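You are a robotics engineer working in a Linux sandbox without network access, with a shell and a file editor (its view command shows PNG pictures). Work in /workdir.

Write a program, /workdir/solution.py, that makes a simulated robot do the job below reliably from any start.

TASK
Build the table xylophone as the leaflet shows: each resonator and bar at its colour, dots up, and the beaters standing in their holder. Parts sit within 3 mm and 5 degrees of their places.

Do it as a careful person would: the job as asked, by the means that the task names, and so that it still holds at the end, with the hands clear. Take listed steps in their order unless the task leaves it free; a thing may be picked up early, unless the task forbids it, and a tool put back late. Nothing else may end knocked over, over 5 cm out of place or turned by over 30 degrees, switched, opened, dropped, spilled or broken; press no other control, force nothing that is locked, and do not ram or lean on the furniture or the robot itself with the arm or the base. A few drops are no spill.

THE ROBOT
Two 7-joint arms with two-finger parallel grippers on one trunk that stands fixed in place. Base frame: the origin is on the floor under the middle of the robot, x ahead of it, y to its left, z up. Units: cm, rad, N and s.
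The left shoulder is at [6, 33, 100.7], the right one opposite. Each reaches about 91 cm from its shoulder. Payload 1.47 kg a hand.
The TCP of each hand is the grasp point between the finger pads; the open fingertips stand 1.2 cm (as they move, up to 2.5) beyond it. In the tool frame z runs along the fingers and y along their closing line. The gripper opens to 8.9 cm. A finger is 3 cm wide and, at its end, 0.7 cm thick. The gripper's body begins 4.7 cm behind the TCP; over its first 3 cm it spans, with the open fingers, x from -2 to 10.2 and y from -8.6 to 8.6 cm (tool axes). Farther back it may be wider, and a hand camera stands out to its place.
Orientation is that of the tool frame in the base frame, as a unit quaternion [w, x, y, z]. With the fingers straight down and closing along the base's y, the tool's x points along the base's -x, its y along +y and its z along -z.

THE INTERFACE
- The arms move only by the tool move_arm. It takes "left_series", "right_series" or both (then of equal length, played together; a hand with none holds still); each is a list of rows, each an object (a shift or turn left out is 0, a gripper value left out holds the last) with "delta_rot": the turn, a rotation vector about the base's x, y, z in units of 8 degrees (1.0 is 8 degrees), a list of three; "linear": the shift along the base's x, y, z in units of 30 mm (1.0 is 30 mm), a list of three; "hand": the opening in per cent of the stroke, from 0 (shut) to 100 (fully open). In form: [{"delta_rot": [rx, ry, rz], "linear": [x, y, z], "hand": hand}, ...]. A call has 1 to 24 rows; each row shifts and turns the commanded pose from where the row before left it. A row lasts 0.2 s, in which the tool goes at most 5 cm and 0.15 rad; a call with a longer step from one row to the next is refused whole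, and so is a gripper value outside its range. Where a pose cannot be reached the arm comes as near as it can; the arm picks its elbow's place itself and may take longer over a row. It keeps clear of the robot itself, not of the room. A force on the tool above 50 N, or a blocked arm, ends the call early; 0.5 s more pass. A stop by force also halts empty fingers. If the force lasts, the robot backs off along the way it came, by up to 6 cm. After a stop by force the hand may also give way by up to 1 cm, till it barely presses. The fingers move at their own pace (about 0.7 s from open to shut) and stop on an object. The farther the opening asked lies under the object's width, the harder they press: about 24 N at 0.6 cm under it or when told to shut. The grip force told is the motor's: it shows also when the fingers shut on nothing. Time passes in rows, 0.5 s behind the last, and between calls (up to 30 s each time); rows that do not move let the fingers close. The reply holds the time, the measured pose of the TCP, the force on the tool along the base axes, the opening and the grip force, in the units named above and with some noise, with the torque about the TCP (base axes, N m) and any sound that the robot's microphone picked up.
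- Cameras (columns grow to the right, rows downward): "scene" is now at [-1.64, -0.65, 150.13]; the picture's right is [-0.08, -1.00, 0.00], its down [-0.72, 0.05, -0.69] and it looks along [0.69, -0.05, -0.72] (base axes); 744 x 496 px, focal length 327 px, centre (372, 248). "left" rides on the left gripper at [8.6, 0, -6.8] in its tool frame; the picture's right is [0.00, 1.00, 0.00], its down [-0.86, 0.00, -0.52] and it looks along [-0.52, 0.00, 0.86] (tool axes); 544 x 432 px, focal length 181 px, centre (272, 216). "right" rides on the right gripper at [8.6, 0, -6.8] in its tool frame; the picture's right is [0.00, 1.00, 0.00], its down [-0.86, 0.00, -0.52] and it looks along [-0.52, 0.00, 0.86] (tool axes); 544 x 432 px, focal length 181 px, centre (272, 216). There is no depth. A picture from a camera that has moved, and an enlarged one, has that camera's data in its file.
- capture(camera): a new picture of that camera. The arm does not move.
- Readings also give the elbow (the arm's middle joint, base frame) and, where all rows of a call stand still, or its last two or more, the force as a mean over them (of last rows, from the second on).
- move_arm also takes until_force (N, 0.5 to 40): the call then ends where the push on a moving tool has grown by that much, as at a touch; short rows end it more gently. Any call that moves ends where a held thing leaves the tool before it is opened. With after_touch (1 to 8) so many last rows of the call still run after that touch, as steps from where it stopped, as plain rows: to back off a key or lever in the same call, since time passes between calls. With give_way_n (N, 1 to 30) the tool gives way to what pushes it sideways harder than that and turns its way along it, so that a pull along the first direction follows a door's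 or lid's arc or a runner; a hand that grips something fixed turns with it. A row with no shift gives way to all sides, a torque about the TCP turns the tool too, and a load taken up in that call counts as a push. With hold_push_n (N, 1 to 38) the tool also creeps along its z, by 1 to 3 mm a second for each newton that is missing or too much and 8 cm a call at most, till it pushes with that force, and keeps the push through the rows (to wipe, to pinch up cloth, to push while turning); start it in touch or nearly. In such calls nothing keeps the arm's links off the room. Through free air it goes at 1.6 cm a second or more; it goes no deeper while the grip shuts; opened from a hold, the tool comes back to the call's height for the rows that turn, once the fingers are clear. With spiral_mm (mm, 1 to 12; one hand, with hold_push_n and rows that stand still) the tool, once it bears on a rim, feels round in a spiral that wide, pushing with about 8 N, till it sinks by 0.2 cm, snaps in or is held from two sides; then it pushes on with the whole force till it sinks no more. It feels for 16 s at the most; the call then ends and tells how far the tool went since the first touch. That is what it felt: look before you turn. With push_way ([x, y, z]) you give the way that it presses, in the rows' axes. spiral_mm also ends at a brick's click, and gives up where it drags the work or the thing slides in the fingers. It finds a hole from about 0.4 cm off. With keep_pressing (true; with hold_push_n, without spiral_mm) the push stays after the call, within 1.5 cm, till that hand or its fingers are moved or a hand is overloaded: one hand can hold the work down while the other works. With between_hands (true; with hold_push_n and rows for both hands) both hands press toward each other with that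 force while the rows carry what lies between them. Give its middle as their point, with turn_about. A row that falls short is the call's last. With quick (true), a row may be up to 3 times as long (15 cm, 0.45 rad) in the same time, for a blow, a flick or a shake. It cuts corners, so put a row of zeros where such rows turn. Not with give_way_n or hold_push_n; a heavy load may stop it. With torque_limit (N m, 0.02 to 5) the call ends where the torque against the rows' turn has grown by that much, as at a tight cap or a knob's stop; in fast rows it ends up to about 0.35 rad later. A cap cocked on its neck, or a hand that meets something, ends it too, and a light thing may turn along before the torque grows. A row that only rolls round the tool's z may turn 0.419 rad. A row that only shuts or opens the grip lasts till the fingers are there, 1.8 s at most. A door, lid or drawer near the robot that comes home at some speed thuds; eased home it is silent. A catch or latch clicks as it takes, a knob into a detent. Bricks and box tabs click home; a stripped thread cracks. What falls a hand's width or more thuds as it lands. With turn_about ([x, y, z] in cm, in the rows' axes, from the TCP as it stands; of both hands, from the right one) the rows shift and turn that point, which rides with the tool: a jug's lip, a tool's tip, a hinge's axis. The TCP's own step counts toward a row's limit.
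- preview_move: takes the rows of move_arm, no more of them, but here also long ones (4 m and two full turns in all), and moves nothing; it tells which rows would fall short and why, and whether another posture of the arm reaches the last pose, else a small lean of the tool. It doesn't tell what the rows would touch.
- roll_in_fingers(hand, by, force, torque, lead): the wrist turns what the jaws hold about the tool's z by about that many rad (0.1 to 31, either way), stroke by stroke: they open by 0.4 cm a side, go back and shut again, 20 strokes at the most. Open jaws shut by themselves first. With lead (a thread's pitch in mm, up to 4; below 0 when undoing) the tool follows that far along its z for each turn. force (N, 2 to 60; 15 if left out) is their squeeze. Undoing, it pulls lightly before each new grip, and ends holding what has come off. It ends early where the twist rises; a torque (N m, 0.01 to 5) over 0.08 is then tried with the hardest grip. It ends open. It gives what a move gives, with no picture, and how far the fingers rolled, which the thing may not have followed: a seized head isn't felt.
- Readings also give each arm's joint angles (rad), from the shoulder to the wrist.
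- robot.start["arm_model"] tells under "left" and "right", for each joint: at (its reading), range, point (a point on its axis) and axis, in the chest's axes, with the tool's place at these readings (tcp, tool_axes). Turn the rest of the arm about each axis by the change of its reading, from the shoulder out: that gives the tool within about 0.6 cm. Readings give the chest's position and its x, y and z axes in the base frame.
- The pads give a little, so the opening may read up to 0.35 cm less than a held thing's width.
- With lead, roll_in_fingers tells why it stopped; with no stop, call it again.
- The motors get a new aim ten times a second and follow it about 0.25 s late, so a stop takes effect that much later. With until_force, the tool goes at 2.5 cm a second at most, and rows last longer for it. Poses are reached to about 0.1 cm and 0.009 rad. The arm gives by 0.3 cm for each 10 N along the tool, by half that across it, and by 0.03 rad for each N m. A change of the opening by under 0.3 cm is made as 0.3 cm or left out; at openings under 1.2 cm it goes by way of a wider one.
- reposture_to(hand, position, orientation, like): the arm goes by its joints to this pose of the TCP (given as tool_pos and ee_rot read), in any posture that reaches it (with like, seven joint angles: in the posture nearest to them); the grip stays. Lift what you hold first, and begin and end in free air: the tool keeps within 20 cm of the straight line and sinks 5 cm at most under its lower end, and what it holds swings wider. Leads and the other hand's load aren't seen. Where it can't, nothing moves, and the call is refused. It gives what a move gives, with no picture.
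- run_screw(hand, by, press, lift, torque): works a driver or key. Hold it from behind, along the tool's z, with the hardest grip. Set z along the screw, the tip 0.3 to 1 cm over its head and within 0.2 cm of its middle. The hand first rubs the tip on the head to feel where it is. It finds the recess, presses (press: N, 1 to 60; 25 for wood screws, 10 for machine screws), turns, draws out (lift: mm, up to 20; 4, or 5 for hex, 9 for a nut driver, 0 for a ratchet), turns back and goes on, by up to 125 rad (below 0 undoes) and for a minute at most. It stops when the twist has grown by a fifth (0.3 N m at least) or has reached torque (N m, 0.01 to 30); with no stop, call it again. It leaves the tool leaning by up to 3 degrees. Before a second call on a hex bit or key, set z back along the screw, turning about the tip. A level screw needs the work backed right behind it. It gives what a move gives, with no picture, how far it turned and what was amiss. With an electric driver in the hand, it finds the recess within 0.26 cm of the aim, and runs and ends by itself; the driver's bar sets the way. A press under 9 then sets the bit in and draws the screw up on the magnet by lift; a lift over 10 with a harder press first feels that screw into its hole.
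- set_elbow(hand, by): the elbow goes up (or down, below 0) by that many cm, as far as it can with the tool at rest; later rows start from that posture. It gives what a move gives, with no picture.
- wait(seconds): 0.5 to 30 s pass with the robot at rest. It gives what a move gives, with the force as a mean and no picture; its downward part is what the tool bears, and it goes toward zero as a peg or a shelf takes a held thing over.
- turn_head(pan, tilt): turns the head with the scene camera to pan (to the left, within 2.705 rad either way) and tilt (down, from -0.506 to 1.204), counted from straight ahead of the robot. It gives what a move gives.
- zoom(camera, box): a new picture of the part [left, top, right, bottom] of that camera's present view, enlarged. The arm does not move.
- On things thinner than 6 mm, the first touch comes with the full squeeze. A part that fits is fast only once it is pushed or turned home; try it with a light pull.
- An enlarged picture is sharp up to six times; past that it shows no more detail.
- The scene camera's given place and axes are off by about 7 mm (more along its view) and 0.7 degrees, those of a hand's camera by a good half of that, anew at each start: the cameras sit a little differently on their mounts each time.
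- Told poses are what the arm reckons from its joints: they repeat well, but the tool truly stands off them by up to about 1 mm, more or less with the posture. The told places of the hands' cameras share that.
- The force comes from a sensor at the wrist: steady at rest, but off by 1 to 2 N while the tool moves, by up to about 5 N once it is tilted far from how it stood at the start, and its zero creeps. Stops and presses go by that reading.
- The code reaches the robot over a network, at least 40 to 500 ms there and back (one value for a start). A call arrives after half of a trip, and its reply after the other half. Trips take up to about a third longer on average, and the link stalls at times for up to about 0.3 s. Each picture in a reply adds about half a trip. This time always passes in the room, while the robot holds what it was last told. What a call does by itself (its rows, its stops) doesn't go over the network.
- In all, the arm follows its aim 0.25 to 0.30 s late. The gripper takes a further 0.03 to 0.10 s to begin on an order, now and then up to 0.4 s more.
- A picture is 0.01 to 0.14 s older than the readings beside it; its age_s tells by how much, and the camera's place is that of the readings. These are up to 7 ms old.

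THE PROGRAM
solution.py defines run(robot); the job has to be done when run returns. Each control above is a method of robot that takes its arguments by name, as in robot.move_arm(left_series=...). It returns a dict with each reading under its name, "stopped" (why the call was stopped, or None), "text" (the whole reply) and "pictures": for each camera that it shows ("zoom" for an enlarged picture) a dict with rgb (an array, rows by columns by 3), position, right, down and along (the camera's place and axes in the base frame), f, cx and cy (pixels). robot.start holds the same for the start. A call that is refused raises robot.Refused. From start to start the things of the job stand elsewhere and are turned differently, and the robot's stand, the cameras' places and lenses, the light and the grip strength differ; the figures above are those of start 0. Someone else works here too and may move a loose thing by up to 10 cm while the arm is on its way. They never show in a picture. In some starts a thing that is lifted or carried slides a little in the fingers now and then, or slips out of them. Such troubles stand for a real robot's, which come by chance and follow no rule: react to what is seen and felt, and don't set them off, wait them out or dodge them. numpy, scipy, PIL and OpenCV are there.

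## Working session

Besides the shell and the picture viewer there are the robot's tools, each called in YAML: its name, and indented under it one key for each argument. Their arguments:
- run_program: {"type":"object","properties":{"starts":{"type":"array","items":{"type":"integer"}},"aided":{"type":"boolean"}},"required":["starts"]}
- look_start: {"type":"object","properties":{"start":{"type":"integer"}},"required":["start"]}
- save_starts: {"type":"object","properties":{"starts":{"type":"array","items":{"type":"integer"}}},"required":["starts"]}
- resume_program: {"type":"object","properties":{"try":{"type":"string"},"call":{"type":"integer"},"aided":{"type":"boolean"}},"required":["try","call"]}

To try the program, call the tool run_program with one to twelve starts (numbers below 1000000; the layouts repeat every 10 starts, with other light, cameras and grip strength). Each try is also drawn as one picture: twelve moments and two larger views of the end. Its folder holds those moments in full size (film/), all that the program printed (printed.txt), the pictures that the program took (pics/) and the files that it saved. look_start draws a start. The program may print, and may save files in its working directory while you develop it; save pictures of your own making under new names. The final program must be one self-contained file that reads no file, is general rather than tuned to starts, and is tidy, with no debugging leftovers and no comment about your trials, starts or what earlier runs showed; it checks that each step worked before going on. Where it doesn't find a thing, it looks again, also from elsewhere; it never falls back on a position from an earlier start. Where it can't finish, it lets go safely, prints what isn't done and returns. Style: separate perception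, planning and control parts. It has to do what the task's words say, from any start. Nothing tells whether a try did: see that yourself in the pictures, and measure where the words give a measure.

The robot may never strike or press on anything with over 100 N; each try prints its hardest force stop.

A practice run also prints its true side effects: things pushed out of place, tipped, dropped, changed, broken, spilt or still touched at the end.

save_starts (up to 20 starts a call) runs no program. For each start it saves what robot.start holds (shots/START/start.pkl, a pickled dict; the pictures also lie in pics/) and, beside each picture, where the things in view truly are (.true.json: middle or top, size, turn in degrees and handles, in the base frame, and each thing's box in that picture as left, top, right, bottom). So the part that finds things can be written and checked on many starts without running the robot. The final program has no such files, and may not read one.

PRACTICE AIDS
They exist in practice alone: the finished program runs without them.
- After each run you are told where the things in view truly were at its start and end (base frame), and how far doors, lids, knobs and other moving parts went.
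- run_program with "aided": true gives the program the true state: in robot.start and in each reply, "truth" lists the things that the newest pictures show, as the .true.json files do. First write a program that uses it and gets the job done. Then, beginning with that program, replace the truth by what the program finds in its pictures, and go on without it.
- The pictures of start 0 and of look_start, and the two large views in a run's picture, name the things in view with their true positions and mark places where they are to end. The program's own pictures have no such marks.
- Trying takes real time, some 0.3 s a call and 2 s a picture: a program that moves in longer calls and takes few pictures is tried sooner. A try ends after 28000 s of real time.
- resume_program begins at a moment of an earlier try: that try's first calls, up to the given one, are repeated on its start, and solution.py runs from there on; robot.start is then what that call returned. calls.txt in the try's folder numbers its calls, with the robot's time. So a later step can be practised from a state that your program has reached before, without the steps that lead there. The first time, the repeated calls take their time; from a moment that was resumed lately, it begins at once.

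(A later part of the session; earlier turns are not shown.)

```bash
cd /workdir/dev; cat src/p3_perception*
```

```text
# ======================================================================================
# Perception
# ======================================================================================

PAINT_TABLE = np.array(list(PAINTS.values()), np.float32)
DARK = PAINT_NAMES.index("dark")
# Edges of these paints often stand before the same paint, so they aren't missed.
FAINT = [PAINT_NAMES.index(paint) for paint in ("grey", "wood", "rosewood")]


def likeness(colours, paint):
    """From 0 to 1: how well balanced colours (rows, columns, 3) match a paint, or one per row."""
    hue, saturation, value = cv2.split(cv2.cvtColor(colours, cv2.COLOR_RGB2HSV))
    middle, spread, dullest, richest, darkest, brightest = PAINT_TABLE[np.atleast_1d(paint)].T[:, :, None]
    off_hue = np.abs((hue - middle + 180) % 360 - 180)
    return (np.clip(2.4 - 1.4 * off_hue / spread, 0, 1)
            * np.clip(1 + np.minimum(saturation - dullest, richest - saturation) / 0.12, 0, 1)
            * np.clip(1 + np.minimum(value - darkest, brightest - value) / 0.2, 0, 1))


class View:
    """One picture with its camera's pose, corrected by the error of the camera's mount."""

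    def __init__(self, picture, mount, blockers=()):
        axes = np.c_[picture["right"], picture["down"], picture["along"]]
        self.told = shift(*picture["position"])
        self.told[:3, :3] = Rotation.from_matrix(axes).as_matrix()
        self.pose = self.told @ mount
        self.focal, self.centre = picture["f"], np.array([picture["cx"], picture["cy"]]) - 0.5
        self.image = cv2.GaussianBlur(picture["rgb"].astype(np.float32), (0, 0), 0.7)
        self.size = np.array(self.image.shape[1::-1])
        self.blockers, self.maps = list(blockers), {}
        self.covered = self._mask(self.blockers)

    @property
    def eye(self):
        return self.pose[:3, 3]

    def project(self, points):
        """Pixels and depths of points."""
        local = (points - self.eye) @ self.pose[:3, :3]
        depth = np.maximum(local[..., 2], 1e-3)
        return self.focal * local[..., :2] / depth[..., None] + self.centre, depth

    def on_plane(self, pixels, height):
        rays = np.c_[(pixels - self.centre) / self.focal, np.ones(len(pixels))] @ self.pose[:3, :3].T
        rays = rays[rays[:, 2] < -0.05]
        return self.eye + rays * ((height - self.eye[2]) / rays[:, 2:])

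    def _mask(self, solids):
        mask = np.zeros(self.image.shape[:2], np.uint8)
        for solid in solids:
            pixels, depth = self.project(skin(solid, 3.0))
            if (depth > 0.5).sum() > 2:
                cv2.fillConvexPoly(mask, cv2.convexHull(np.rint(pixels[depth > 0.5]).astype(np.int32)), 1)
        return mask > 0

    def cells(self, points):
        """Index of the pixel of each point, and whether that pixel shows the room."""
        pixels = np.rint(np.clip(self.project(points)[0], -1, 1e4)).astype(int)
        inside = ((pixels >= 0) & (pixels < self.size)).all(axis=-1)
        index = np.where(inside, pixels[..., 1] * self.size[0] + pixels[..., 0], 0)
        return index, inside & ~self.covered.ravel()[index]

    def balance(self, table_height, tint):
        """Makes the bare table white, and gives its colour; of a known tint only the brightness may change."""
        index, shown = self.cells(lattice(np.arange(52, 90), np.arange(-56, 57), table_height))
        colours = self.image.reshape(-1, 3)[index[shown]]
        if tint is None:
            grey = colours[colours.min(axis=1) > np.maximum(0.68 * colours.max(axis=1), 35)]
            colour = np.median(grey if len(grey) else self.image.reshape(-1, 3), axis=0)
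        else:
            ratios = colours / tint
            gains = ratios[(np.ptp(ratios, axis=1) < 0.1 * ratios[:, 1]) & (ratios[:, 1] > 0.45), 1]
            colour = tint * (np.median(gains) if len(gains) > 150 else 1)
        self.image /= colour.astype(np.float32)
        return colour

    def paint_map(self, paint):
        if paint not in self.maps:
            self.maps[paint] = likeness(self.image, PAINT_NAMES.index(paint))
        return self.maps[paint]


def agreement(view, thing, poses):
    """For each pose: from 0 to 1, how well the view shows the thing's patches there."""
    axes, origins = poses[:, :3, :3].transpose(0, 2, 1), poses[:, None, :3, 3]
    logs, weights = 0.0, 0.0
    for patch in thing.patches:
        points = patch.points @ axes + origins
        index, shown = view.cells(points)
        facing = np.ones_like(shown)
        if patch.normals is not None:
            normals = np.broadcast_to(patch.normals, patch.points.shape) @ axes
            facing = (normals * unit(view.eye - points)).sum(axis=2) > 0.25
        match = view.paint_map(patch.paint).ravel()[index]
        match = np.where(shown, match if patch.present else 1 - match, 0.55)
        weight = np.minimum(facing.sum(axis=1) / 2, 1)
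        logs += weight * np.log(0.03 + (match * facing).sum(axis=1) / np.maximum(facing.sum(axis=1), 1))
        weights += weight
    return np.exp(logs / np.maximum(weights, 1e-6)) * (weights > 0)


def guesses(view, thing, rest, height, region, count=3):
    """The best few distinct poses in which the thing rests at a height with its key on its paint."""
    key, paint = thing.key
    pixels = np.argwhere((view.paint_map(paint) > 0.6) & ~view.covered)[:, ::-1]
    spots = view.on_plane(pixels, height + moved(rest, key)[2])
    cells, hits = np.unique(np.rint(spots[region(spots)] / 0.4), axis=0, return_counts=True)
    spots = 0.4 * cells[np.argsort(-hits)[:600]]
    radius = max(norm(moved(rest, patch.points - key)[:, :2], axis=1).max() for patch in thing.patches)
    turns = np.array([turn(Z, yaw) for yaw in np.linspace(0, 360, int(12 * radius), endpoint=False)])
    turned = turns @ shift(*-moved(rest, key)) @ rest
    turned[:, 2, 3] = height + rest[2, 3]
    scored = []
    for first in range(0, len(spots), 100):
        poses = np.repeat(turned[None], len(spots[first:first + 100]), axis=0)
        poses[:, :, :2, 3] += spots[first:first + 100, None, :2]
        scores = agreement(view, thing, poses.reshape(-1, 4, 4)).reshape(len(poses), -1)
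        scored += [(row.max(), options[row.argmax()]) for row, options in zip(scores, poses)]
    found = []
    for score, pose in sorted(scored, key=lambda guess: -guess[0]):
        if score > 0.5 and len(found) < count and all(gap_between(pose, other)[0] > 1.2 for _, other in found):
            found.append((score, pose))
    return found


Marks = namedtuple("Marks", "view points pixels normals sought")


def find_marks(view, outline, pose, blockers, reach):
    """Looks up to reach cm to each side of an outline for the edges of its paints."""
    world = moved_edges(pose, outline)
    pixels, depth = view.project(world["point"])
    along, inward = (100 * (view.project(world["point"] + 0.01 * world[field])[0] - pixels) for field in ("along", "inward"))
    normals = unit(along[:, ::-1] * (1, -1))
    breadth = (normals * inward).sum(axis=1)
    normals *= -np.sign(breadth[:, None])
    keep = (depth > 2) & (np.abs(breadth) > 1.6) & ((pixels > 4) & (pixels < view.size - 5)).all(axis=1)
    if blockers:
        keep[keep] = ~Solids(blockers).hide(view.eye, world["point"][keep])
    outline, pixels, depth, normals = outline[keep], pixels[keep], depth[keep], normals[keep]
    if not keep.any():
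        return Marks(view, outline["point"], pixels, normals, 0)
    span = np.clip(reach * view.focal / depth, 1.5, 45)[:, None]
    offsets = np.arange(-2 * int(span.max()) - 8, 2 * int(span.max()) + 9) / 2
    across = (pixels[:, None] + offsets[:, None] * normals[:, None]).astype(np.float32)
    colours = cv2.remap(view.image, across, None, cv2.INTER_LINEAR, borderMode=cv2.BORDER_REPLICATE)
    match, light = likeness(colours, outline["paint"]), colours.max(axis=2) + 0.03
    drop = match[:, :-8] - match[:, 8:]
    drop = np.where(outline["paint"][:, None] == DARK, 1.4 * (0.9 - light[:, :-8] / light[:, 8:]), drop)
    slope = norm(colours[:, 5:-3] - colours[:, 3:-5], axis=2)
    offsets = offsets[4:-4]
    peak = (slope >= np.roll(slope, 1, axis=1)) & (slope >= np.roll(slope, -1, axis=1)) & (np.abs(offsets) <= span)
    merit = peak * np.sqrt(slope) * (drop > 0.3) * drop * (1 - 0.4 * (offsets / span) ** 2)
    rows, best = np.arange(len(merit)), merit[:, 1:-1].argmax(axis=1) + 1
    before, top, after = (slope[rows, best + i] for i in (-1, 0, 1))
    offset = offsets[best] + 0.25 * (before - after) / np.minimum(before - 2 * top + after, -1e-6)
    good = merit[rows, best] > 0.05
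    return Marks(view, outline["point"][good], (pixels + offset[:, None] * normals)[good], normals[good],
                 int((good | ~np.isin(outline["paint"], FAINT)).sum()))


def misfit(marks, pose):
    """How far each mark lies off the outline (cm), its noise, and its change with a nudge."""
    view, points = marks.view, moved(pose, marks.points)
    pixels, depth = view.project(points)
    errors = ((marks.pixels - pixels) * marks.normals).sum(axis=1) * depth / view.focal
    slant = ((pixels - view.centre) * marks.normals).sum(axis=1) / view.focal
    gradient = np.c_[marks.normals, -slant] @ view.pose[:3, :3].T
    change = np.c_[gradient, np.radians(np.cross(points - pose[:3, 3], gradient))]
    return errors, np.hypot(0.025, 0.4 * depth / view.focal), change


Fit = namedtuple("Fit", "pose support count marks")


def fit_outline(views, outline_for, pose, doubt, solids_for, reach, axes=np.eye(3)):
    """Fits a pose to the edges in the views.

    doubt is the spread of the given pose: shifts along and turns about the given axes.
    support tells which share of the outline that should be in sight was found in its place.
    """
    prior = np.kron(np.eye(2), axes.T) / np.asarray(doubt, float)[:, None]
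    guess = pose
    for scope in np.geomspace(reach, 0.1, 3 + int(reach > 0.4) + int(reach > 0.9)):
        marks = [find_marks(view, outline_for(moved(inv(pose), view.eye)), pose,
                            solids_for(pose, view), scope) for view in views]
        for _ in range(4):
            errors, noise, change = map(np.concatenate, zip(*[misfit(m, pose) for m in marks]))
            weights = 1 / (2 * noise * np.hypot(1, errors / np.hypot(noise, scope / 4)))
            system = np.r_[change * weights[:, None], prior]
            wanted = np.r_[errors * weights, prior @ step_between(pose, guess)]
            pose = nudged(pose, np.linalg.lstsq(system, wanted, rcond=None)[0])
    count = int((np.abs(errors) < 2 * noise).sum())
    return Fit(pose, count / max(sum(m.sought for m in marks), 1), count, marks)


def calibrate(sightings, frame_pose, frame_doubt):
    """One camera's mount error and the frame's pose, from marks on the frame and the fingers.

    Each sighting is marks with the pose of what they lie on, or with None for the frame.
    """
    doubt = np.r_[[0.5] * 6, frame_doubt]

    def errors(values):
        found = [values / doubt]
        for marks, pose in sightings:
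            marks.view.pose = marks.view.told @ nudged(np.eye(4), values[:6])
            error, noise, _ = misfit(marks, nudged(frame_pose, values[6:]) if pose is None else pose)
            found.append(np.arctan(error / noise / 3))
        return np.concatenate(found)

    values = least_squares(errors, np.zeros(12), x_scale=doubt).x
    return nudged(np.eye(4), values[:6]), nudged(frame_pose, values[6:])


# Doubts: of a part on the table, of the frame, and of the frame as an uncalibrated camera sees it.
RESTING = (1.0, 1.0, 0.06, 0.15, 0.15, 5.0)
STANDING = (0.5, 0.5, 0.15, 0.25, 0.25, 1.5)
UNCALIBRATED = (2.0, 2.0, 2.0, 0.6, 0.6, 3.0)


def track(world, thing, views, pose, doubt, reach, axes=np.eye(3)):
    """Fits a thing, with all that sits on it, while the other known things may hide it."""
    members = {thing: np.eye(4), **{part: part.local for part in world.parts if part.holder is thing}}
    others = world.solids(members, -0.04)
    own = [solid for member, local in members.items() for solid in posed(local, member.solids, -0.04)]

    def outline_for(eye):
        return np.concatenate([moved_edges(local, member.outline(moved(inv(local), eye))) for member, local in members.items()])

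    return fit_outline(views, outline_for, pose, doubt, lambda at, view: others + posed(at, own) + view.blockers, reach, axes)


def frame_marks(world, view, pose):
    return track(world, world.frame, [view], pose, [1.0] * 6, 0.35).marks[0]


def finger_marks(view, tool, width):
    outline = finger_outline(width)
    return fit_outline([view], lambda eye: outline, tool, [0.5] * 6, lambda pose, view: [], 1.0).marks[0]


def quality(view, thing, fit):
    return agreement(view, thing, fit.pose[None])[0] * fit.support * (fit.count > 15)


def around(pose, radius):
    return lambda spots: norm(spots[:, :2] - pose[:2, 3], axis=1) < radius


def within_reach(spots):
    return (spots[:, 0] > 45) & (spots[:, 0] < 105) & (np.abs(spots[:, 1]) < 66)


def search(world, thing, views, heights, region, doubt=RESTING):
    """The pose in which the views show the thing resting at one of the heights; or None."""
    twins = [solid for part in world.parts if part is not thing and part.local is not None and part.kind == thing.kind
             for solid in posed(part.pose, part.solids)]

    def free(spots):
        return region(spots) & (Solids(twins).distance(spots, 2) > 1 if twins and len(spots) else True)

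    found = []
    for view, rest in product(views, thing.rests):
        options = [guess for height in heights for guess in guesses(view, thing, rest, height, free)]
        for _, pose in sorted(options, key=lambda guess: -guess[0])[:3]:
            fit = track(world, thing, [view], pose, doubt, 0.7)
            if quality(view, thing, fit) > 0.45:
                found.append((quality(view, thing, fit) * np.sqrt(fit.count), fit.pose))
    return max(found, key=lambda option: option[0], default=(0, None))[1]


def frame_guesses(world, view, last):
    """Poses to try for a frame that isn't at its last pose: beside it, or where its dots or bars are."""
    frame, height = world.frame, world.table_height
    poses = [shift(*offset) @ last for offset in lattice((0, -2.5, 2.5), (0, -2.5, 2.5), 0)]
    poses += [pose for _, pose in guesses(view, frame, frame.rests[0], height, around(last, 18))]
    for bar in [bar for bar in world.bars if bar in world.seated][-3:]:
        for _, pose in guesses(view, bar, bar.rests[0], height + frame.HEIGHT + Rail.FELT, around(bar.pose, 14), 1):
            poses += [pose @ turn(Z, yaw) @ inv(bar.local) for yaw in (0, 180)]
    return poses


def follow_frame(world, view, doubt=STANDING):
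    """The frame's pose as this view shows it, also if it has been moved; or None."""
    frame = world.frame
    last = levelled(frame.pose)
    last[2, 3] = world.table_height + frame.HEIGHT
    best = track(world, frame, [view], last, doubt, 0.5)
    if best.support < 0.55 or doubt is UNCALIBRATED:
        wide = np.maximum(doubt, (2, 2, 0, 0, 0, 4))
        fits = [track(world, frame, [view], pose, wide, 1.5) for pose in frame_guesses(world, view, last)]
        best = max([best] + fits, key=lambda fit: fit.support * fit.count)
    return best.pose if best.support > 0.4 and best.count > 60 else None


def follow_loose(world, part, view):
    """The pose of a loose part as this view shows it, also if it has been moved; or None."""
    fit = track(world, part, [view], part.pose, RESTING, 0.6)
    if quality(view, part, fit) > 0.45:
        return fit.pose
    return search(world, part, [view], [world.table_height], around(part.pose, 14))


def in_plain_view(world, part, view):
    """Whether the view would show most of the part, and from near enough."""
    points = moved(part.pose, part.outline(moved(inv(part.pose), view.eye))["point"])
    shown = view.cells(points)[1] & ~Solids(world.solids([part])).hide(view.eye, points)
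    return shown.mean() > 0.6 and norm(points.mean(axis=0) - view.eye) < 32


def follow_held(world, part, view, gripped):
    """The pose of a part in the fingers, in which it may have slid from the gripped pose; or None."""
    axes, doubt = gripped[:3, :3], np.array(part.held_doubt)
    fit = track(world, part, [view], gripped, doubt, 0.4, axes)
    if fit.marks[0].sought < 20:
        return gripped
    if fit.support < 0.6:
        starts = [gripped @ shift(x, 0, z) @ turn(Y, tilt * doubt[4]) for x, z, tilt in product((-0.6, 0, 0.6), (0, -0.6), (-4, 0, 4))]
        fits = [track(world, part, [view], pose, doubt * (2, 1, 2, 1, 3, 1), 0.6, axes) for pose in starts]
        best = max(fits, key=lambda other: other.count * other.support)
        fit = best if best.support > fit.support + 0.15 else fit
    return fit.pose if fit.support > 0.4 and fit.count > 15 else None


def by_touch(part, eye, height):
    """A held part's pose, moved along the line of sight so that its end is at a height that was felt."""
    end, = moved(part.pose, part.mating_points())
    ray = unit(end - eye)
    return shift(*ray * np.clip((height - end[2]) / ray[2], -1.5, 1.5)) @ part.pose


def astray_pose(world, part, view):
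    """The pose of a part that hangs or leans somewhere above its seat; or None."""
    seat = world.seat(part)
    starts = [raised(seat, share * part.entry) @ turn(axis, 8) for share in (0.4, 1) for axis in (0 * X, X, -X, Y, -Y)]
    fits = [track(world, part, [view], pose, (1, 1, 1, 8, 8, 8), 1.0) for pose in starts]
    best = max(fits, key=lambda fit: fit.support * fit.count)
    return best.pose if best.support > 0.7 and best.count > 40 else None


def seated_pose(world, part, view):
    """The part's pose if the view shows it in its seat, else None."""
    seat = world.seat(part)
    fit = track(world, part, [view], seat, part.seated_doubt, 0.4)
    distance, angle = gap_between(part.like(fit.pose, seat), seat)
    return fit.pose if fit.support > 0.5 and fit.count > 15 and distance < part.seated_gap and angle < 3.5 else None
```

```bash
cd /workdir/dev; cat src/p4_planning*
```

```text
# ======================================================================================
# Planning
# ======================================================================================

HANDS = ("left", "right")
READY_X, READY_HEIGHT, USUAL_TABLE_HEIGHT = 60.0, 32.0, 75.0


def pointing(azimuth, pitch):
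    """The tool pitched forward from straight down, its camera on top and its fingers level."""
    return turn(Z, azimuth) @ turn(Y, -pitch) @ turn(X, 180)


def above(tool, height):
    """The tool drawn up by a height, along the faces of its finger pads."""
    way = Z - tool[2, 1] * tool[:3, 1]
    return shift(*way * height / way[2]) @ tool


class Chain:
    """The kinematics of one arm. Like the robot, it follows a path with the least joint motion."""

    LONGEST_STRETCH, TOOL_LENGTH, WRIST_OFFSET = 63.6, 24.7, 7.6

    def __init__(self, model, chest):
        self.axes, self.points = unit(np.array(model["axis"], float)), np.array(model["point"]) + chest
        self.zero, self.limits = np.array(model["at"]), np.array(model["range"])
        self.tool = shift(*np.add(model["tcp"], chest))
        self.tool[:3, :3] = Rotation.from_matrix(np.transpose(model["tool_axes"])).as_matrix()
        self.shoulder = self.points[0]

    def forward(self, joints):
        """The tool's pose, and each joint's axis and a point on it."""
        rotation, offset, axes, points = np.eye(3), np.zeros(3), [], []
        for axis, point, angle in zip(self.axes, self.points, joints - self.zero):
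            axes.append(rotation @ axis)
            points.append(rotation @ point + offset)
            rotation = rotation @ cv2.Rodrigues(axis * angle)[0]
            offset = points[-1] - rotation @ point
        pose = shift(*offset)
        pose[:3, :3] = rotation
        return pose @ self.tool, np.array(axes), np.array(points)

    def solve(self, joints, target, rounds):
        """Joints near the given ones that reach the target, with the points of the arm; or None."""
        for _ in range(rounds):
            pose, axes, points = self.forward(joints)
            error = np.r_[target[:3, 3] - pose[:3, 3], 25 * cv2.Rodrigues(target[:3, :3] @ pose[:3, :3].T)[0].ravel()]
            if norm(error) < 0.05:
                return joints, points
            jacobian = np.c_[np.cross(axes, pose[:3, 3] - points), 25 * axes].T
            step = jacobian.T @ np.linalg.solve(jacobian @ jacobian.T + 0.3 * np.eye(6), error)
            joints = joints + step * min(1, 0.5 / np.abs(step).max())
        return None

    def strain(self, poses):
        """How uncomfortable each pose of the tool is; infinite where it is of no use."""
        reach, fingers = poses[..., :3, 3] - self.shoulder, poses[..., :3, 2]
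        along = (reach * fingers).sum(axis=-1)
        across = norm(reach - along[..., None] * fingers, axis=-1)
        stretch = np.hypot(along - self.TOOL_LENGTH, across - self.WRIST_OFFSET)
        slant = norm(fingers[..., :2], axis=-1) - (fingers[..., :2] * unit(reach[..., :2])).sum(axis=-1)
        roll = np.abs(poses[..., 2, 1])
        usable = (stretch < self.LONGEST_STRETCH) & (slant < 1.0) & (fingers[..., 2] < -0.3) & (roll < 0.45)
        return np.where(usable, np.maximum(stretch - 59, 0) ** 2 / 25 + 1.5 * slant + roll, np.inf)

    def postures(self, pose):
        """Some postures with the elbow up that reach the pose."""
        found = []
        wrists = ((0, 0.5), (0, -0.5), (1.2, 0.6), (-1.2, 0.6))
        for (swing, elbow), (roll, bend) in product(((0.3, 0), (0.7, -0.7), (-0.1, 0.7)), wrists):
            seed = np.array([swing, 0.6, elbow, 1.6, roll, bend, -roll])
            relative = inv(self.forward(seed)[0]) @ pose
            seed[6] += np.arctan2(relative[1, 0] - relative[0, 1], relative[0, 0] + relative[1, 1]) * self._roll_sign()
            solved = self.solve(seed, pose, 30)
            if solved:
                joints = np.where(self.limits[:, 1] > np.pi, solved[0], (solved[0] + np.pi) % (2 * np.pi) - np.pi)
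                if all(np.abs(joints - other).max() > 0.25 for other in found):
                    found.append(joints)
        return found

    def _roll_sign(self):
        return np.sign(self.axes[6] @ self.tool[:3, 2])

    def follow(self, joints, poses, obstacles):
        """How awkward it is to follow the poses from these joints, and the joints at each; or None."""
        track, arms = [], []
        for pose in poses:
            solved = self.solve(joints, pose, 8)
            if not solved or np.abs(solved[0] - joints).max() > 0.6:
                return None
            joints, points = solved
            if np.minimum(joints - self.limits[:, 0], self.limits[:, 1] - joints).min() < 0.12:
                return None
            track.append(joints)
            arms.append(points)
        track, arms = np.array(track), np.array(arms)
        elbows, wrists = arms[:, 3], arms[:, 4]
        forearms = np.concatenate([wrists + share * (elbows - wrists) for share in (0, 0.2, 0.5, 1)])
        room = obstacles.distance(forearms, 12).min() - 6.5
        inward = (np.sign(self.shoulder[1]) * (self.shoulder[1] - elbows[:, 1])).max()
        if room < 0 or inward > 22 or track[:, 5].min() < -1.3:
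            return None
        margin = np.minimum(track - self.limits[:, 0], self.limits[:, 1] - track).min()
        steps = np.abs(np.diff(track, axis=0, prepend=track[:1]))
        cost = (np.exp(-margin / 0.25) + 0.5 * np.exp(-room / 1.5) + 2 * steps.max() + 0.03 * steps.sum()
                + 0.03 * max(inward - 5, 0) + 0.03 * max(self.shoulder[2] - elbows[:, 2].min(), 0))
        return cost, track

    def posture_for(self, waypoints, obstacles):
        """The best posture at the first waypoint for following them all, with its cost; or None."""
        backwards = poses_along(waypoints, 3.0, 6.0)[::-1]
        options = [self.follow(joints, backwards, obstacles) for joints in self.postures(backwards[0])]
        return min(((cost, track[-1]) for cost, track in filter(None, options)), key=lambda option: option[0], default=None)


# The tool's pose in the part's frame, the part's width there, and the openings worth trying.
Grasp = namedtuple("Grasp", "pose width openings cost")


def grasp_at(corner, pitch, width, plays, cost, rest=np.eye(4)):
    """The grasp that puts the lowest corner of the fingers at a point of the resting part."""
    pose = inv(shift(*-rest[:3, 3]) @ rest) @ pointing(0, pitch)
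    pose[:3, 3] = corner - pose[:3, :3] @ (-1.5, 0, finger_tip(width))
    return Grasp(pose, width, [round(width + play, 1) for play in plays], cost)


def grasps_for(part):
    if isinstance(part, Resonator):
        width, plays = 2 * part.RADIUS, (1.5, 0.9, 0.45)
        return ([grasp_at(((pitch - 45) / 100, 0, -1.2), pitch, width, plays, abs(pitch - 50) / 50)
                 for pitch in (50, 58, 42, 34, 26, 66)]
                + [grasp_at((-1.0, 0, -0.95), pitch, width, plays, 0.5, part.rests[1]) for pitch in (55, 45)])
    if isinstance(part, Rail):
        return [grasp_at((0.4, pins * part.PIN_SPACING, part.FELT + 0.3), pitch, part.PIN_SPACING + 2 * part.PIN, (1.6, 0.8),
                         abs(pitch - 58) / 20 + 2 * abs(pins)) for pitch in (58, 52, 63) for pins in (0, -1, 1)]
    if isinstance(part, Bar):
        return [grasp_at((-back, 0, -0.9), pitch, 2 * part.HALF_WIDTH, (1.3, 0.8, 0.36), abs(pitch - 56) / 25 + back ** 2 / 25)
                for pitch in (56, 62, 66, 48, 38, 25) for back in (0.0, 1.5, 3.0, 4.5, 6.0, 7.5) if back < part.half_length - 1.5]
    rest = part.rests[0]
    return [grasp_at((floor - moved(rest, -down * Z)[2], 0, -down), pitch, 2 * part.STICK, (2.4, 1.6, 0.9),
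                     abs(pitch - 42) / 40 + abs(down - 8) / 15 + 2 * (floor - 0.2), rest)
            for pitch in (42, 52, 30) for down in (8.0, 5.5, 3.2) for floor in (0.2, 0.4, 0.58, 0.76)]


@lru_cache(maxsize=None)
def hand_skin(width):
    fingers, rest = gripper(width)
    return (np.concatenate([skin(solid, 0.6) for solid in fingers]),
            np.concatenate([skin(solid, 1.7) for solid in rest]))


def hand_room(obstacles, pose, width):
    """The hand's distance from the obstacles beyond the least that is allowed."""
    fingers, rest = hand_skin(round(width, 1))
    room = obstacles.distance(moved(pose, fingers), 2.5).min() + 0.03
    return room if room < 0 else min(room, obstacles.distance(moved(pose, rest), 3.0).min() - 0.35)


def route(obstacles, start, end, width, lifts, load=None):
    """The lowest free way up, across and down, as waypoints; lifts are the least at both ends."""
    for height in np.arange(min(start[2, 3] + lifts[0], end[2, 3] + lifts[1]), 122, 1.5):
        first, last = (above(pose, max(lift, height - pose[2, 3])) for pose, lift in zip((start, end), lifts))
        for back in (0, 5):
            across = [first, shift(-back) @ first, last] if back else [first, last]
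            if all(hand_room(obstacles, pose, width) > 1.0
                   and (load is None or obstacles.distance(moved(pose, load), 2).min() > 1.4)
                   for pose in poses_along(across, 2.0, 6.0)[1:]):
                upright = poses_along([start, first], 2.0, 6.0)[1:] + poses_along([end, last], 2.0, 6.0)[1:]
                free = all(hand_room(obstacles, pose, width) > 0 for pose in upright)
                return [start] + across + [end] if free else None
    return None


def release_for(obstacles, pose, grasp, drop):
    """The least height above a pose, with the opening, at which the hand can let go; or None."""
    for height in np.arange(0.1, drop + 0.01, 0.3):
        for opening in grasp.openings:
            room = hand_room(obstacles, above(pose, height), opening)
            if room > (0 if opening == grasp.openings[-1] else 0.25):
                return height, opening, room
    return None


def ready_above(pose, table_height):
    """A pose high above and short of everything, in which the arm may change its posture."""
    return shift(min(READY_X - pose[0, 3], 0), 0, table_height + READY_HEIGHT - pose[2, 3]) @ pose


def way_out(world, pose, width):
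    """Waypoints that take an empty hand from a pose to a ready pose."""
    obstacles, ready = world.obstacles(), ready_above(pose, world.table_height)
    routes = (route(obstacles, pose @ shift(z=-back), ready, width, (3.0, 0)) for back in (0, 4, 8))
    return next(filter(None, routes), [above(pose, 12), ready])


def viewpoints(frame_pose, side):
    """Two quite different poses from which a hand (side 1: the left) sees the whole frame."""
    x, y, z = frame_pose[:3, 3]
    return [shift(x - 9, y + 14 * side, z + 15) @ pointing(-35 * side, 40),
            shift(x - 8, y + 3 * side, z + 13) @ pointing(-20 * side, 45) @ turn(Z, -45 * side)]


def search_poses(table_height, side):
    """Poses from which a hand (side 1: the left) sees its half of the table, also behind things."""
    return [shift(x, y * side, table_height + 24) @ pointing(azimuth * side, pitch)
            for x, y, azimuth, pitch in ((58, 8, -10, 35), (62, 40, 0, 40), (76, 34, -10, 55))]


def lookout(world, part, hover, eye):
    """The tool's pose from which to aim: for a beater, one that shows its tip clear of other wood."""
    if isinstance(part, Beater):
        others, tip = Solids(world.solids([part], 0.6)), moved(part.local, part.mating_points())
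        for offset in sorted(lattice(0, np.arange(-7, 1), (0, 2, 4)), key=norm):
            pose = shift(*offset) @ hover
            if not others.hide(moved(pose, eye), moved(pose, 3 * tip - 2 * eye))[0]:
                return pose
    return hover


def next_offset(misses):
    """The sideways offset from the aim that is likeliest to find the seat, after those that missed it."""
    offsets = lattice(np.linspace(-0.5, 0.5, 21), np.linspace(-0.5, 0.5, 21), 0)
    odds = np.exp(-norm(offsets, axis=1) / 0.15)
    for miss in misses:
        odds *= 1 - 0.85 * np.exp(-(norm((offsets - miss)[:, :2], axis=1) / 0.11) ** 2)
    return offsets[odds.argmax()]


# approach: from the ready pose down to the grasp; carry: from the grasp to the release.
Plan = namedtuple("Plan", "cost hand part grasp opening joints approach carry spot")
Option = namedtuple("Option", "cost pose opening")


class Planner:
    """Plans the moves of one part while all the others stay where they are."""

    def __init__(self, world, chains, part, failed=()):
        self.world, self.chains, self.part = world, chains, part
        self.failed = [(plan.hand, plan.carry[0], plan.carry[-1]) for plan in failed if plan.part is part]
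        self.obstacles, self.grasps = world.obstacles([part]), grasps_for(part)
        self.points = np.concatenate([skin(solid, 1.0) for solid in part.solids])
        twists = np.array([turn(Z, twist) for twist in part.twists])
        self.tools = twists @ np.array([grasp.pose for grasp in self.grasps])[:, None]
        self.known = {}

    def _pick(self, tool, grasp):
        for opening in grasp.openings:
            room = hand_room(self.obstacles, tool, opening)
            if room > 0.12:
                return Option(0.7 * np.exp(-room / 0.3) + 0.3 * np.exp(grasp.width - opening), tool, opening)
        return None

    def _place(self, tool, grasp, drop):
        release = release_for(self.obstacles, tool, grasp, drop)
        if not release:
            return None
        height, opening, room = release
        return Option(0.25 * height + 0.3 * np.exp(-room / 0.3), above(tool, height), opening)

    def _options(self, hand, index, pose, drop=None):
        """The few most comfortable ways to take the part at a pose or, given a drop, to leave it."""
        key = hand, index, pose.tobytes(), drop
            tools, grasp = pose @ self.tools[index], self.grasps[index]
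            strains, self.known[key] = self.chains[hand].strain(tools), []
            for strain, tool in sorted(zip(strains, tools), key=lambda pair: pair[0]):
                if strain == np.inf or len(self.known[key]) == 5:
                    break
                option = self._pick(tool, grasp) if drop is None else self._place(tool, grasp, drop)
                if option:
                    self.known[key].append(option._replace(cost=option.cost + strain))

    def _bounds(self, start, goal):
        """For each hand and grasp, a lower bound on the cost of a transfer from reach alone."""
        costs = np.array([grasp.cost for grasp in self.grasps])
        return np.array([costs + sum(self.chains[hand].strain(pose @ self.tools).min(axis=1) for pose in (start, goal))
                         for hand in HANDS])

    def _pairings(self, start, goal, drop, limit):
        """The ways to take the part at the start and let it go at the goal, cheapest first."""
        bounds, found = self._bounds(start, goal), []
        for bound, (side, index) in sorted(zip(bounds.ravel(), np.ndindex(bounds.shape))) + [(limit, (0, 0))]:
            found.sort(key=lambda pairing: pairing[0])
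            while found and found[0][0] < min(bound + 0.6, limit):
                yield found.pop(0)
            if bound >= limit:
                return
            hand, grasp = HANDS[side], self.grasps[index]
            for pick in self._options(hand, index, start):
                found += [(grasp.cost + pick.cost + place.cost + gap_between(pick.pose, place.pose)[1] / 300, hand, grasp, pick, place)
                          for place in self._options(hand, index, goal, drop)]

    def transfer(self, start, spot=None, limit=10.0):
        """A plan that takes the part from the start to its seat, or to a spot on the table; or None."""
        part, tried = self.part, []
        goal, entry, drop = (self.world.seat(part), part.entry, part.drop) if spot is None else (spot, 0.0, 0.15)
        for cost, hand, grasp, pick, place in self._pairings(start, goal, drop, limit):
            if any(hand == other and gap_between(pick.pose, a)[1] + gap_between(place.pose, b)[1] < 15
                   and gap_between(pick.pose, a)[0] < 1 for other, a, b in tried + self.failed):
                continue
            tried.append((hand, pick.pose, place.pose))
            carry = route(self.obstacles, pick.pose, place.pose, grasp.width, (2.0, entry + 1.5), moved(inv(grasp.pose), self.points))
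            ready = ready_above(pick.pose, self.world.table_height)
            approach = carry and route(self.obstacles, ready, pick.pose, pick.opening, (0, 9.0))
            posture = approach and self.chains[hand].posture_for(approach + carry[1:], self.obstacles)
            if posture:
                return Plan(cost, hand, part, grasp, pick.opening, posture[1], approach, carry, spot)
            if len(tried) > 14:
                break
        return None

    def spots(self, area):
        """Resting poses within the area (a polygon), each with its distance from the other things."""
        part, height = self.part, self.world.table_height
        rest = raised(part.rests[0], height)
        shape = moved(rest, np.concatenate([skin(solid, 2.5) for solid in part.solids]))
        middle = (shape.min(axis=0) + shape.max(axis=0)) / 2 * (1, 1, 0)
        others, found = Solids(self.world.solids([part])), []
        for place, yaw in product(lattice(np.arange(50, 80, 2.5), np.arange(-42, 43, 6), 0), part.yaws):
            move = shift(*place) @ turn(Z, yaw) @ shift(*-middle)
            points = moved(move, shape)
            ends = points[np.r_[points[:, :2].argmin(axis=0), points[:, :2].argmax(axis=0)], :2]
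            if all(cv2.pointPolygonTest(area, tuple(end), True) > -0.5 for end in ends):
                found.append((move @ rest, others.distance(points, 5.0).min()))
        return [(spot, room) for spot, room in found if room > 2.0]

    def by_way_of_table(self, area, limit):
        """A plan that lays the part on a spot from which it can be taken to its seat; or None."""
        start, seat = self.part.pose, self.world.seat(self.part)
        ranked = [(self._bounds(start, spot).min() + self._bounds(spot, seat).min() + 3 / room, spot)
                  for spot, room in self.spots(area) if gap_between(spot, start) > (1.0, 0)]
        for bound, spot in sorted(ranked, key=lambda option: option[0])[:20]:
            plan = bound < np.inf and self.transfer(spot, limit=limit) and self.transfer(start, spot, limit)
            if plan:
                return plan
        return None

    def aside(self, area, crowd):
        """A plan that lays the part on a roomy spot, well away from a crowd of solids; or None."""
        start = self.part.pose
        ranked = [(self._bounds(start, spot).min() + 6 / room, spot) for spot, room in self.spots(area)
                  if crowd.distance(moved(spot, self.points), 8.0).min() > 7.0]
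        plans = (self.transfer(start, spot) for _, spot in sorted(ranked, key=lambda option: option[0])[:10])
        return next(filter(None, plans), None)


def plan_next(world, chains, parts, area, failed):
    """A plan for one of the parts: an easy way before an awkward one, straight before roundabout."""
    planners = [Planner(world, chains, part, failed) for part in parts]
    for limit in (2.6, 10.0):
        for planner in planners:
            if plan := planner.transfer(planner.part.pose, limit=limit):
                return plan
        for planner in planners:
            if plan := planner.by_way_of_table(area, limit + 0.6):
                return plan
    return plan_next(world, chains, parts, area, []) if failed else plan_room(world, chains, parts, area)


def plan_room(world, chains, parts, area):
    """A plan that takes the nearest neighbour of the parts out of the way; or None."""
    crowd = Solids([solid for part in parts for solid in posed(part.pose, part.solids)])
    planners = [Planner(world, chains, other) for other in world.loose() if other not in parts]
    gaps = [crowd.distance(moved(planner.part.pose, planner.points), 6.0).min() for planner in planners]
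    for gap, planner in sorted(zip(gaps, planners), key=lambda pair: pair[0]):
        plan = gap < 6.0 and planner.aside(area, crowd)
        if plan:
            return plan
    return None
```

```bash
cd /workdir/dev; cat src/p5_control* src/p6_job*
```

```text
# ======================================================================================
# Control
# ======================================================================================

STROKE, ROW_CM, ROW_DEGREES, MOST_ROWS = 8.9, 3.0, 8.0, 24
BRISK, CAREFUL, CREEPING = (3.5, 7.0), (1.5, 4.0), (0.2, 1.0)
PARK_JOINTS = (-0.13, -0.87, -0.6, 2.62, 0.05, 0.65, -0.73)


class Setback(Exception):
    """A step didn't work out, and has to be planned and tried anew."""


class Link:
    """Calls the robot and keeps its newest readings."""

    def __init__(self, robot):
        self.robot, self.readings = robot, dict(robot.start)

    def call(self, control, **arguments):
        try:
            reply = getattr(self.robot, control)(**arguments)
        except self.robot.Refused as refusal:
            raise Setback(f"{control} was refused: {refusal}") from None
        self.readings.update(reply)
        return reply


class Arm:
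    """Moves one hand. Rows count from the commanded pose, which is kept as aim."""

    def __init__(self, link, hand):
        self.link, self.hand, self.side = link, hand, 1 if hand == "left" else -1
        self.aim, self.parked = self.pose, False

    def _reading(self, name):
        return self.link.readings[f"{self.hand}_{name}"]

    @property
    def pose(self):
        pose = shift(*self._reading("tool_pos"))
        pose[:3, :3] = Rotation.from_quat(np.roll(self._reading("ee_rot"), -1)).as_matrix()
        return pose

    @property
    def width(self):
        return self._reading("width")

    def _play(self, rows, **options):
        self.parked = False
        return self.link.call("move_arm", **{f"{self.hand}_series": rows}, **options)["stopped"]

    def follow(self, waypoints, pace=BRISK, opening=None, **options):
        """Goes through the waypoints, resting at each; tells whether it got to the last."""
        poses = [self.aim]
        for waypoint in waypoints:
            if gap_between(poses[-1], waypoint) > (1e-3, 1e-3):
                poses += poses_along([poses[-1], waypoint], *pace)[1:] + [waypoint]
        steps = [step_between(start, end) for start, end in zip(poses, poses[1:])] or [np.zeros(6)]
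        rows = [{"linear": list(step[:3] / ROW_CM), "delta_rot": list(step[3:] / ROW_DEGREES)} for step in steps]
        if opening is not None:
            rows[0]["hand"] = min(100 * opening / STROKE, 100)
        for first in range(0, len(rows), MOST_ROWS):
            stopped = self._play(rows[first:first + MOST_ROWS], **options)
            self.aim = poses[min(first + MOST_ROWS, len(poses) - 1)]
            distance, angle = gap_between(self.pose, self.aim)
            if stopped or distance > 0.6 or angle > 2.5:
                self.aim = self.pose
                return False
        return True

    def go(self, waypoints, pace=BRISK, opening=None):
        if not self.follow(waypoints, pace, opening):
            raise Setback(f"the {self.hand} arm didn't get through: {self.link.readings['stopped'] or 'out of reach'}")

    def align(self, target, points, tolerance):
        """Goes to the target so that the given points (tool frame) end within a tolerance sideways."""
        self.go([target], CAREFUL)
        for _ in range(5):
            errors = (moved(target, points) - moved(self.pose, points))[:, :2]
            if norm(errors, axis=1).max() < tolerance:
                return
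            step = np.r_[errors.mean(axis=0), 0, 0, 0, 0]
            if norm(errors - step[:2], axis=1).max() > tolerance / 2:
                step[5] = step_between(self.pose, target)[5]
            self.go([nudged(self.aim, step)], CAREFUL)

    def lower(self, depth, force=5.0, pace=CREEPING):
        """Goes down by a depth or till it touches; gives the part of the depth that is left."""
        goal = above(self.pose, -depth)[2, 3]
        self.follow([above(self.aim, -depth)], pace, until_force=force)
        return self.pose[2, 3] - goal

    def grip(self, opening):
        self._play([{"hand": float(np.clip(100 * opening / STROKE, 0, 100))}])

    def _swing(self, pose, **options):
        orientation = np.roll(Rotation.from_matrix(pose[:3, :3]).as_quat(), 1)
        self.link.call("reposture_to", hand=self.hand, position=pose[:3, 3].tolist(),
                       orientation=orientation.tolist(), **options)
        self.aim, self.parked = self.pose, False

    def reposture(self, pose, joints):
        """Goes to a pose in the posture of these joints, by a detour where the direct way is refused."""
        halfway = nudged(self.pose, step_between(self.pose, pose) / 2)
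        for detour in ([], [halfway], [pose], [raised(halfway, 8)]):
            with suppress(Setback):
                for stop in detour:
                    self._swing(stop)
                self._swing(pose, like=list(map(float, joints)))
                if gap_between(self.pose, pose)[0] < 2:
                    return
        raise Setback(f"the {self.hand} arm can't change its posture")

    def park(self):
        """From a ready pose to one beside the table, out of the scene camera's sight."""
        self.reposture(shift(38, 56 * self.side, 108) @ pointing(0, 45), PARK_JOINTS)
        self.parked = True


class Cameras:
    """Takes pictures and makes views of them, with what is known of each camera's faults."""

    def __init__(self, link, arms, world):
        self.link, self.arms, self.world = link, arms, world
        self.mounts, self.tints = dict.fromkeys(("scene", *HANDS), np.eye(4)), {}

    def _view(self, camera, picture):
        blockers = []
        if camera in self.arms:
            fingers, rest = gripper(round(self.arms[camera].width, 1))
            blockers = posed(self.arms[camera].pose, fingers + rest[:-1], 0.05)
        view = View(picture, self.mounts[camera], blockers)
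        self.tints.setdefault(camera, view.balance(self.world.table_height or USUAL_TABLE_HEIGHT, self.tints.get(camera)))
        return view

    def look(self, camera):
        return self._view(camera, self.link.call("capture", camera=camera)["pictures"][camera])

    def scene(self, points, magnify=3.0, pan=0.0, tilt=0.8):
        """Enlarged views of the scene camera, one about each point."""
        self.link.call("turn_head", pan=pan, tilt=tilt)
        whole, views = self.look("scene"), []
        size = whole.size / magnify
        for pixel in whole.project(np.array(points, float))[0]:
            corner = np.clip(pixel - size / 2, 0, whole.size - size)
            reply = self.link.call("zoom", camera="scene", box=np.r_[corner, corner + size].tolist())
            views.append(self._view("scene", reply["pictures"]["zoom"]))
        return views


# ======================================================================================
# The job
# ======================================================================================

TABLE_POINTS = [(68, y, USUAL_TABLE_HEIGHT + 2) for y in (0, 38, -38)]
HEAD_POSES = ((0.0, 0.8), (0.35, 0.65), (-0.35, 0.9))
MOST_MISSES, MOST_SETBACKS = 12, 7


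class Stuck(Exception):
    """The job can't be finished."""


class Builder:
    def __init__(self, robot):
        self.link, self.world = Link(robot), World()
        self.arms = {hand: Arm(self.link, hand) for hand in HANDS}
        self.cameras = Cameras(self.link, self.arms, self.world)
        chest = np.array(robot.start["chest position"])
        self.chains = {hand: Chain(robot.start["arm_model"][hand], chest) for hand in HANDS}
        self.area = self.gripped = None

    # ---- Getting about

    def withdraw(self, arm):
        pose = arm.pose
        if not arm.parked and self.world.table_height and gap_between(pose, ready_above(pose, self.world.table_height))[0] > 3:
            if not arm.follow(way_out(self.world, pose, arm.width)):
                arm.follow([ready_above(arm.pose, self.world.table_height)], CAREFUL)

    def park(self, *hands):
        for arm in map(self.arms.get, hands):
            if not arm.parked:
                self.withdraw(arm)
                arm.park()

    def set_out(self, hand, pose, joints):
        """Clears the other hand away and takes this one to a ready pose, in the given posture."""
        self.park(*[other for other in HANDS if other != hand])
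        self.withdraw(self.arms[hand])
        self.arms[hand].reposture(pose, joints)
        return self.arms[hand]

    def visit(self, hand, poses):
        """Views of the open hand's camera from each of the poses."""
        waypoints = [ready_above(poses[0], self.world.table_height)] + poses
        posture = self.chains[hand].posture_for(waypoints, self.world.obstacles())
        if not posture:
            raise Setback(f"the {hand} arm can't get to its viewpoints")
        arm = self.set_out(hand, waypoints[0], posture[1])
        for pose in poses:
            arm.go([pose], opening=STROKE)
            yield self.cameras.look(hand)

    # ---- Finding things

    def sight_frame(self, view, doubt=STANDING):
        pose = follow_frame(self.world, view, doubt)
        if pose is None:
            raise Setback("the frame isn't where it was")
        self.world.frame.put(pose)

    def find_frame(self):
        """Looks for the bare frame, which also gives the table's height."""
        world = self.world
        for pan, tilt in HEAD_POSES:
            views = self.cameras.scene(TABLE_POINTS[:1], 3.0, pan, tilt)
            pose = search(world, world.frame, views, USUAL_TABLE_HEIGHT + np.arange(-9, 10, 1.5), within_reach, UNCALIBRATED)
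            if pose is not None:
                return world.stand_frame(pose)
        raise Setback("the frame isn't to be seen")

    def calibrate_hand(self, hand):
        """Finds how the hand's camera sits on its mount, and where the frame is as it sees it."""
        world, frame, arm, sightings = self.world, self.world.frame, self.arms[hand], []
        for view in self.visit(hand, viewpoints(frame.pose, arm.side)):
            self.sight_frame(view, UNCALIBRATED)
            sightings += [(frame_marks(world, view, frame.pose), None), (finger_marks(view, arm.pose, arm.width), arm.pose)]
        self.cameras.mounts[hand], pose = calibrate(sightings, levelled(frame.pose), (2, 2, 2, 0.03, 0.03, 2))
        world.stand_frame(pose)

    def calibrate_scene(self):
        world, known = self.world, self.world.frame.pose
        view, = self.cameras.scene([known[:3, 3]])
        self.sight_frame(view, UNCALIBRATED)
        self.cameras.mounts["scene"], _ = calibrate([(frame_marks(world, view, world.frame.pose), None)], known, [1e-3] * 6)
        world.stand_frame(known)

    def get_bearings(self):
        """Finds the frame and calibrates all cameras on it."""
        self.park(*HANDS)
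        self.find_frame()
        for hand in HANDS:
            self.calibrate_hand(hand)
        self.park(*HANDS)
        self.calibrate_scene()

    def look_for_lost(self, views, due):
        world = self.world
        for part in world.lost():
            pose = search(world, part, views, [world.table_height], within_reach)
            if pose is not None:
                world.note(part, pose)
            elif part in due and (pose := seated_pose(world, part, views[0])) is not None:
                world.note_seated(part, pose)

    def survey(self, due=()):
        """Checks where the loose parts are and looks for the lost ones; those that are due may be in their seats."""
        world = self.world
        self.park(*HANDS)
        views = self.cameras.scene(TABLE_POINTS)
        with suppress(Setback):
            self.sight_frame(views[0])
        for part in world.loose():
            if not any(quality(view, part, track(world, part, [view], part.pose, RESTING, 0.5)) > 0.45 for view in views):
                part.forget()
        self.look_for_lost(views, due)
        for pan, tilt in HEAD_POSES[1:]:
            if world.lost():
                self.look_for_lost(self.cameras.scene(TABLE_POINTS, 3.0, pan, tilt), due)
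        for arm in self.arms.values():
            if any(part in due for part in world.lost()):
                for view in self.visit(arm.hand, search_poses(world.table_height, arm.side)):
                    self.look_for_lost([view], due)

    def watch(self, arm, part, neighbours):
        """Looks anew at a part that the hand is heading for; tells whether things are much as they were."""
        world, view, calm = self.world, self.cameras.look(arm.hand), True
        others = [other for other in world.loose() if other is not part and in_plain_view(world, other, view)]
        for thing in [part] + others * neighbours:
            before, pose = thing.pose, follow_loose(world, thing, view)
            if pose is not None:
                world.note(thing, pose)
                distance, angle = gap_between(thing.like(thing.pose, before), before)
                calm &= distance < 1.0 and angle < 6
            elif thing is part:
                part.forget()
                return False
        return calm

    # ---- Moving a part

    def take(self, arm, plan):
        part, grasp = plan.part, plan.grasp
        planned, in_hand = plan.carry[0] @ inv(grasp.pose), inv(grasp.pose)
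        self.set_out(plan.hand, plan.approach[0], plan.joints)
        arm.go(plan.approach[1:-1] + [above(plan.carry[0], 9.0)], opening=plan.opening)
        for height in (9.0, 2.5):
            if not self.watch(arm, part, height > 5):
                raise Setback("things aren't where they were")
            target = part.like(part.pose, planned) @ inv(in_hand)
            arm.align(above(target, 2.5), np.zeros((1, 3)), 0.3 if height > 5 else min((plan.opening - grasp.width) / 5, 0.15))
        if isinstance(part, Beater):
            arm.lower(arm.pose[2, 3] - target[2, 3] - 0.4)
            arm.lower(0.9, 3.0, (0.1, 1.0))
            arm.go([above(arm.aim, 0.15)], CAREFUL)
        else:
            arm.lower(arm.pose[2, 3] - target[2, 3], pace=(0.4, 1.0))
        if arm.pose[2, 3] > target[2, 3] + 0.45:
            raise Setback(f"the fingers met something beside the {part.name}")
        arm.grip(grasp.width - 1.0)
        if not -0.45 < arm.width - grasp.width < 0.3:
            arm.grip(plan.opening)
            raise Setback(f"the fingers didn't get the {part.name}")
        held = inv(arm.pose) @ part.like(part.pose, planned)
        centred = np.r_[0, (in_hand - held)[1, 3], 0, 0, 0, 0]
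        self.gripped = nudged(held, centred)
        part.put(arm.pose @ self.gripped, arm)

    def holds(self, arm, plan):
        return arm.width > plan.grasp.width - 0.5

    def sight_held(self, arm, plan, view):
        pose = follow_held(self.world, plan.part, view, arm.pose @ self.gripped) if self.holds(arm, plan) else None
        if pose is None:
            raise Setback(f"the {plan.part.name} isn't in the fingers as it was")
        plan.part.put(pose, arm)
        distance, angle = gap_between(plan.part.local, self.gripped)
        if distance > 0.2 or angle > 2:
            self.gripped = plan.part.local

    def tool_for(self, part, goal):
        """The tool's pose that brings the held part to the goal."""
        return part.like(goal, part.pose) @ inv(part.local)

    def aim(self, arm, plan):
        """Looks at the held part and the frame from close by; gives the tool's pose that seats the part."""
        world, part = self.world, plan.part
        for _ in range(4):
            view = self.cameras.look(arm.hand)
            self.sight_held(arm, plan, view)
            self.sight_frame(view)
            seated = self.tool_for(part, world.seat(part))
            hover = raised(seated, part.entry + 0.45)
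            station = lookout(world, part, hover, moved(inv(arm.pose), view.eye))
            if gap_between(arm.pose, station)[0] < (0.8 if station is hover else 1.6):
                break
            arm.go([station], CAREFUL)
        return seated

    def insert(self, arm, plan):
        """Lowers the held part into its seat, as far as the hand has room to let go; gives the opening."""
        world, part, misses = self.world, plan.part, []
        while len(misses) < MOST_MISSES:
            seated = self.aim(arm, plan)
            hover, points = raised(seated, part.entry + 0.45), moved(part.local, part.mating_points())
            arm.align(shift(*next_offset(misses)) @ hover, points, 0.07)
            misses.append((moved(arm.pose, points) - moved(hover, points)).mean(axis=0))
            release = release_for(world.obstacles([part]), seated, plan.grasp, part.drop)
            height, opening, _ = release or (part.drop, plan.grasp.openings[-1], 0)
            left = arm.lower(arm.pose[2, 3] - seated[2, 3] - height)
            view = self.cameras.look(arm.hand)
            self.sight_held(arm, plan, view)
            seat = part.like(world.seat(part), part.pose)
            errors = moved(part.pose, part.mating_points()) - moved(seat, part.mating_points())
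            if max(left + height, errors[:, 2].max()) < max(height + 0.3, part.entry - part.hold):
                return opening
            if isinstance(part, Beater) and len(misses) == 1:
                self.gripped = inv(arm.pose) @ by_touch(part, view.eye, moved(seat, part.mating_points())[0, 2] + part.entry)
            arm.go([raised(arm.aim, hover[2, 3] - arm.pose[2, 3] + 0.3)], CAREFUL)
        raise Setback(f"the {part.name} doesn't go in")

    def fit(self, arm, plan):
        world, part = self.world, plan.part
        arm.grip(self.insert(arm, plan))
        part.put(part.like(world.seat(part), part.pose))
        for rise in (5.0, 3.0):
            arm.go([raised(arm.aim, rise)], CAREFUL)
            view = self.cameras.look(arm.hand)
            self.sight_frame(view)
            pose = seated_pose(world, part, view)
            if pose is not None:
                return world.note_seated(part, pose)
        pose = astray_pose(world, part, view)
        if pose is None:
            part.forget()
        else:
            part.put(pose)
        raise Setback(f"the {part.name} isn't in its seat")

    def lay(self, arm, plan, spot):
        """Sets the held part down on a spot of the table that the hand is above, and lets go."""
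        part = plan.part
        with suppress(Setback):
            self.sight_held(arm, plan, self.cameras.look(arm.hand))
        arm.follow([above(self.tool_for(part, spot), 0.8)], CAREFUL)
        arm.lower(1.4, 3.0, (0.12, 1.0))
        part.put(part.like(spot, part.pose))
        arm.grip(plan.opening)
        arm.go([above(arm.aim, 4.0)], CAREFUL)

    def put_back(self, arm, plan):
        """Takes the held part back the way it came."""
        way = plan.carry[1:-1]
        last = np.argmin([gap_between(arm.pose, pose)[0] for pose in way])
        arm.follow([above(arm.aim, max(way[last][2, 3] - arm.pose[2, 3], 0))], CAREFUL)
        arm.follow(way[last::-1] + [above(plan.carry[0], 2.0)])
        self.lay(arm, plan, plan.carry[0] @ inv(plan.grasp.pose))

    def carry_out(self, plan):
        arm, part = self.arms[plan.hand], plan.part
        try:
            self.take(arm, plan)
            arm.go([above(arm.aim, 2.0)], CAREFUL)
            arm.go(plan.carry[1:-1] + [above(plan.carry[-1], 1.2 + (part.entry if plan.spot is None else 0))])
            if plan.spot is None:
                self.fit(arm, plan)
            else:
                self.lay(arm, plan, plan.spot)
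        finally:
            if part.holder is arm and self.holds(arm, plan):
                self.put_back(arm, plan)
            elif part.holder is arm:
                part.forget()

    # ---- The steps of the leaflet

    def complete(self, step):
        """Seats all parts of a step, and looks over the table anew after each setback."""
        world, failed, unsure = self.world, [], False
        for _ in range(2 * len(step) + 2 * MOST_SETBACKS):
            plan = None
            try:
                if unsure or any(part in step for part in world.lost()):
                    self.survey(step)
                if all(part in world.seated for part in step):
                    return
                known = [part for part in world.loose() if part in step]
                plan = known and plan_next(world, self.chains, known, self.area, failed)
                if not plan and unsure:
                    break
                unsure = not plan
                if plan:
                    self.carry_out(plan)
            except Setback as setback:
                print(f"Trying again: {setback}.")
                failed, unsure = failed + [plan] * bool(plan), True
        raise Stuck("no way was found for the " + " and the ".join(part.name for part in step if part not in world.seated))

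    def get_ready(self):
        for _ in range(3):
            try:
                self.get_bearings()
                self.survey()
                corners = [moved(part.pose, skin(part.solids[0], 9))[:, :2] for part in [self.world.frame] + self.world.loose()]
                self.area = cv2.convexHull(np.concatenate(corners).astype(np.float32))
                return
            except Setback as setback:
                print(f"Trying again: {setback}.")
        raise Stuck("the robot can't get its bearings")

    def build(self):
        world = self.world
        self.get_ready()
        for step in (world.resonators[:4], world.resonators[4:], world.rails, world.bars[:4], world.bars[4:], world.beaters):
            self.complete(step)


def run(robot):
    builder = Builder(robot)
    try:
        builder.build()
    except Stuck as reason:
        print(f"Stopped: {reason}.")
    with suppress(Setback):
        builder.park(*HANDS)
    missing = [part.name for part in builder.world.parts if part not in builder.world.seated]
    print("Not in place: " + ", ".join(missing) if missing else "The xylophone is built.")
```

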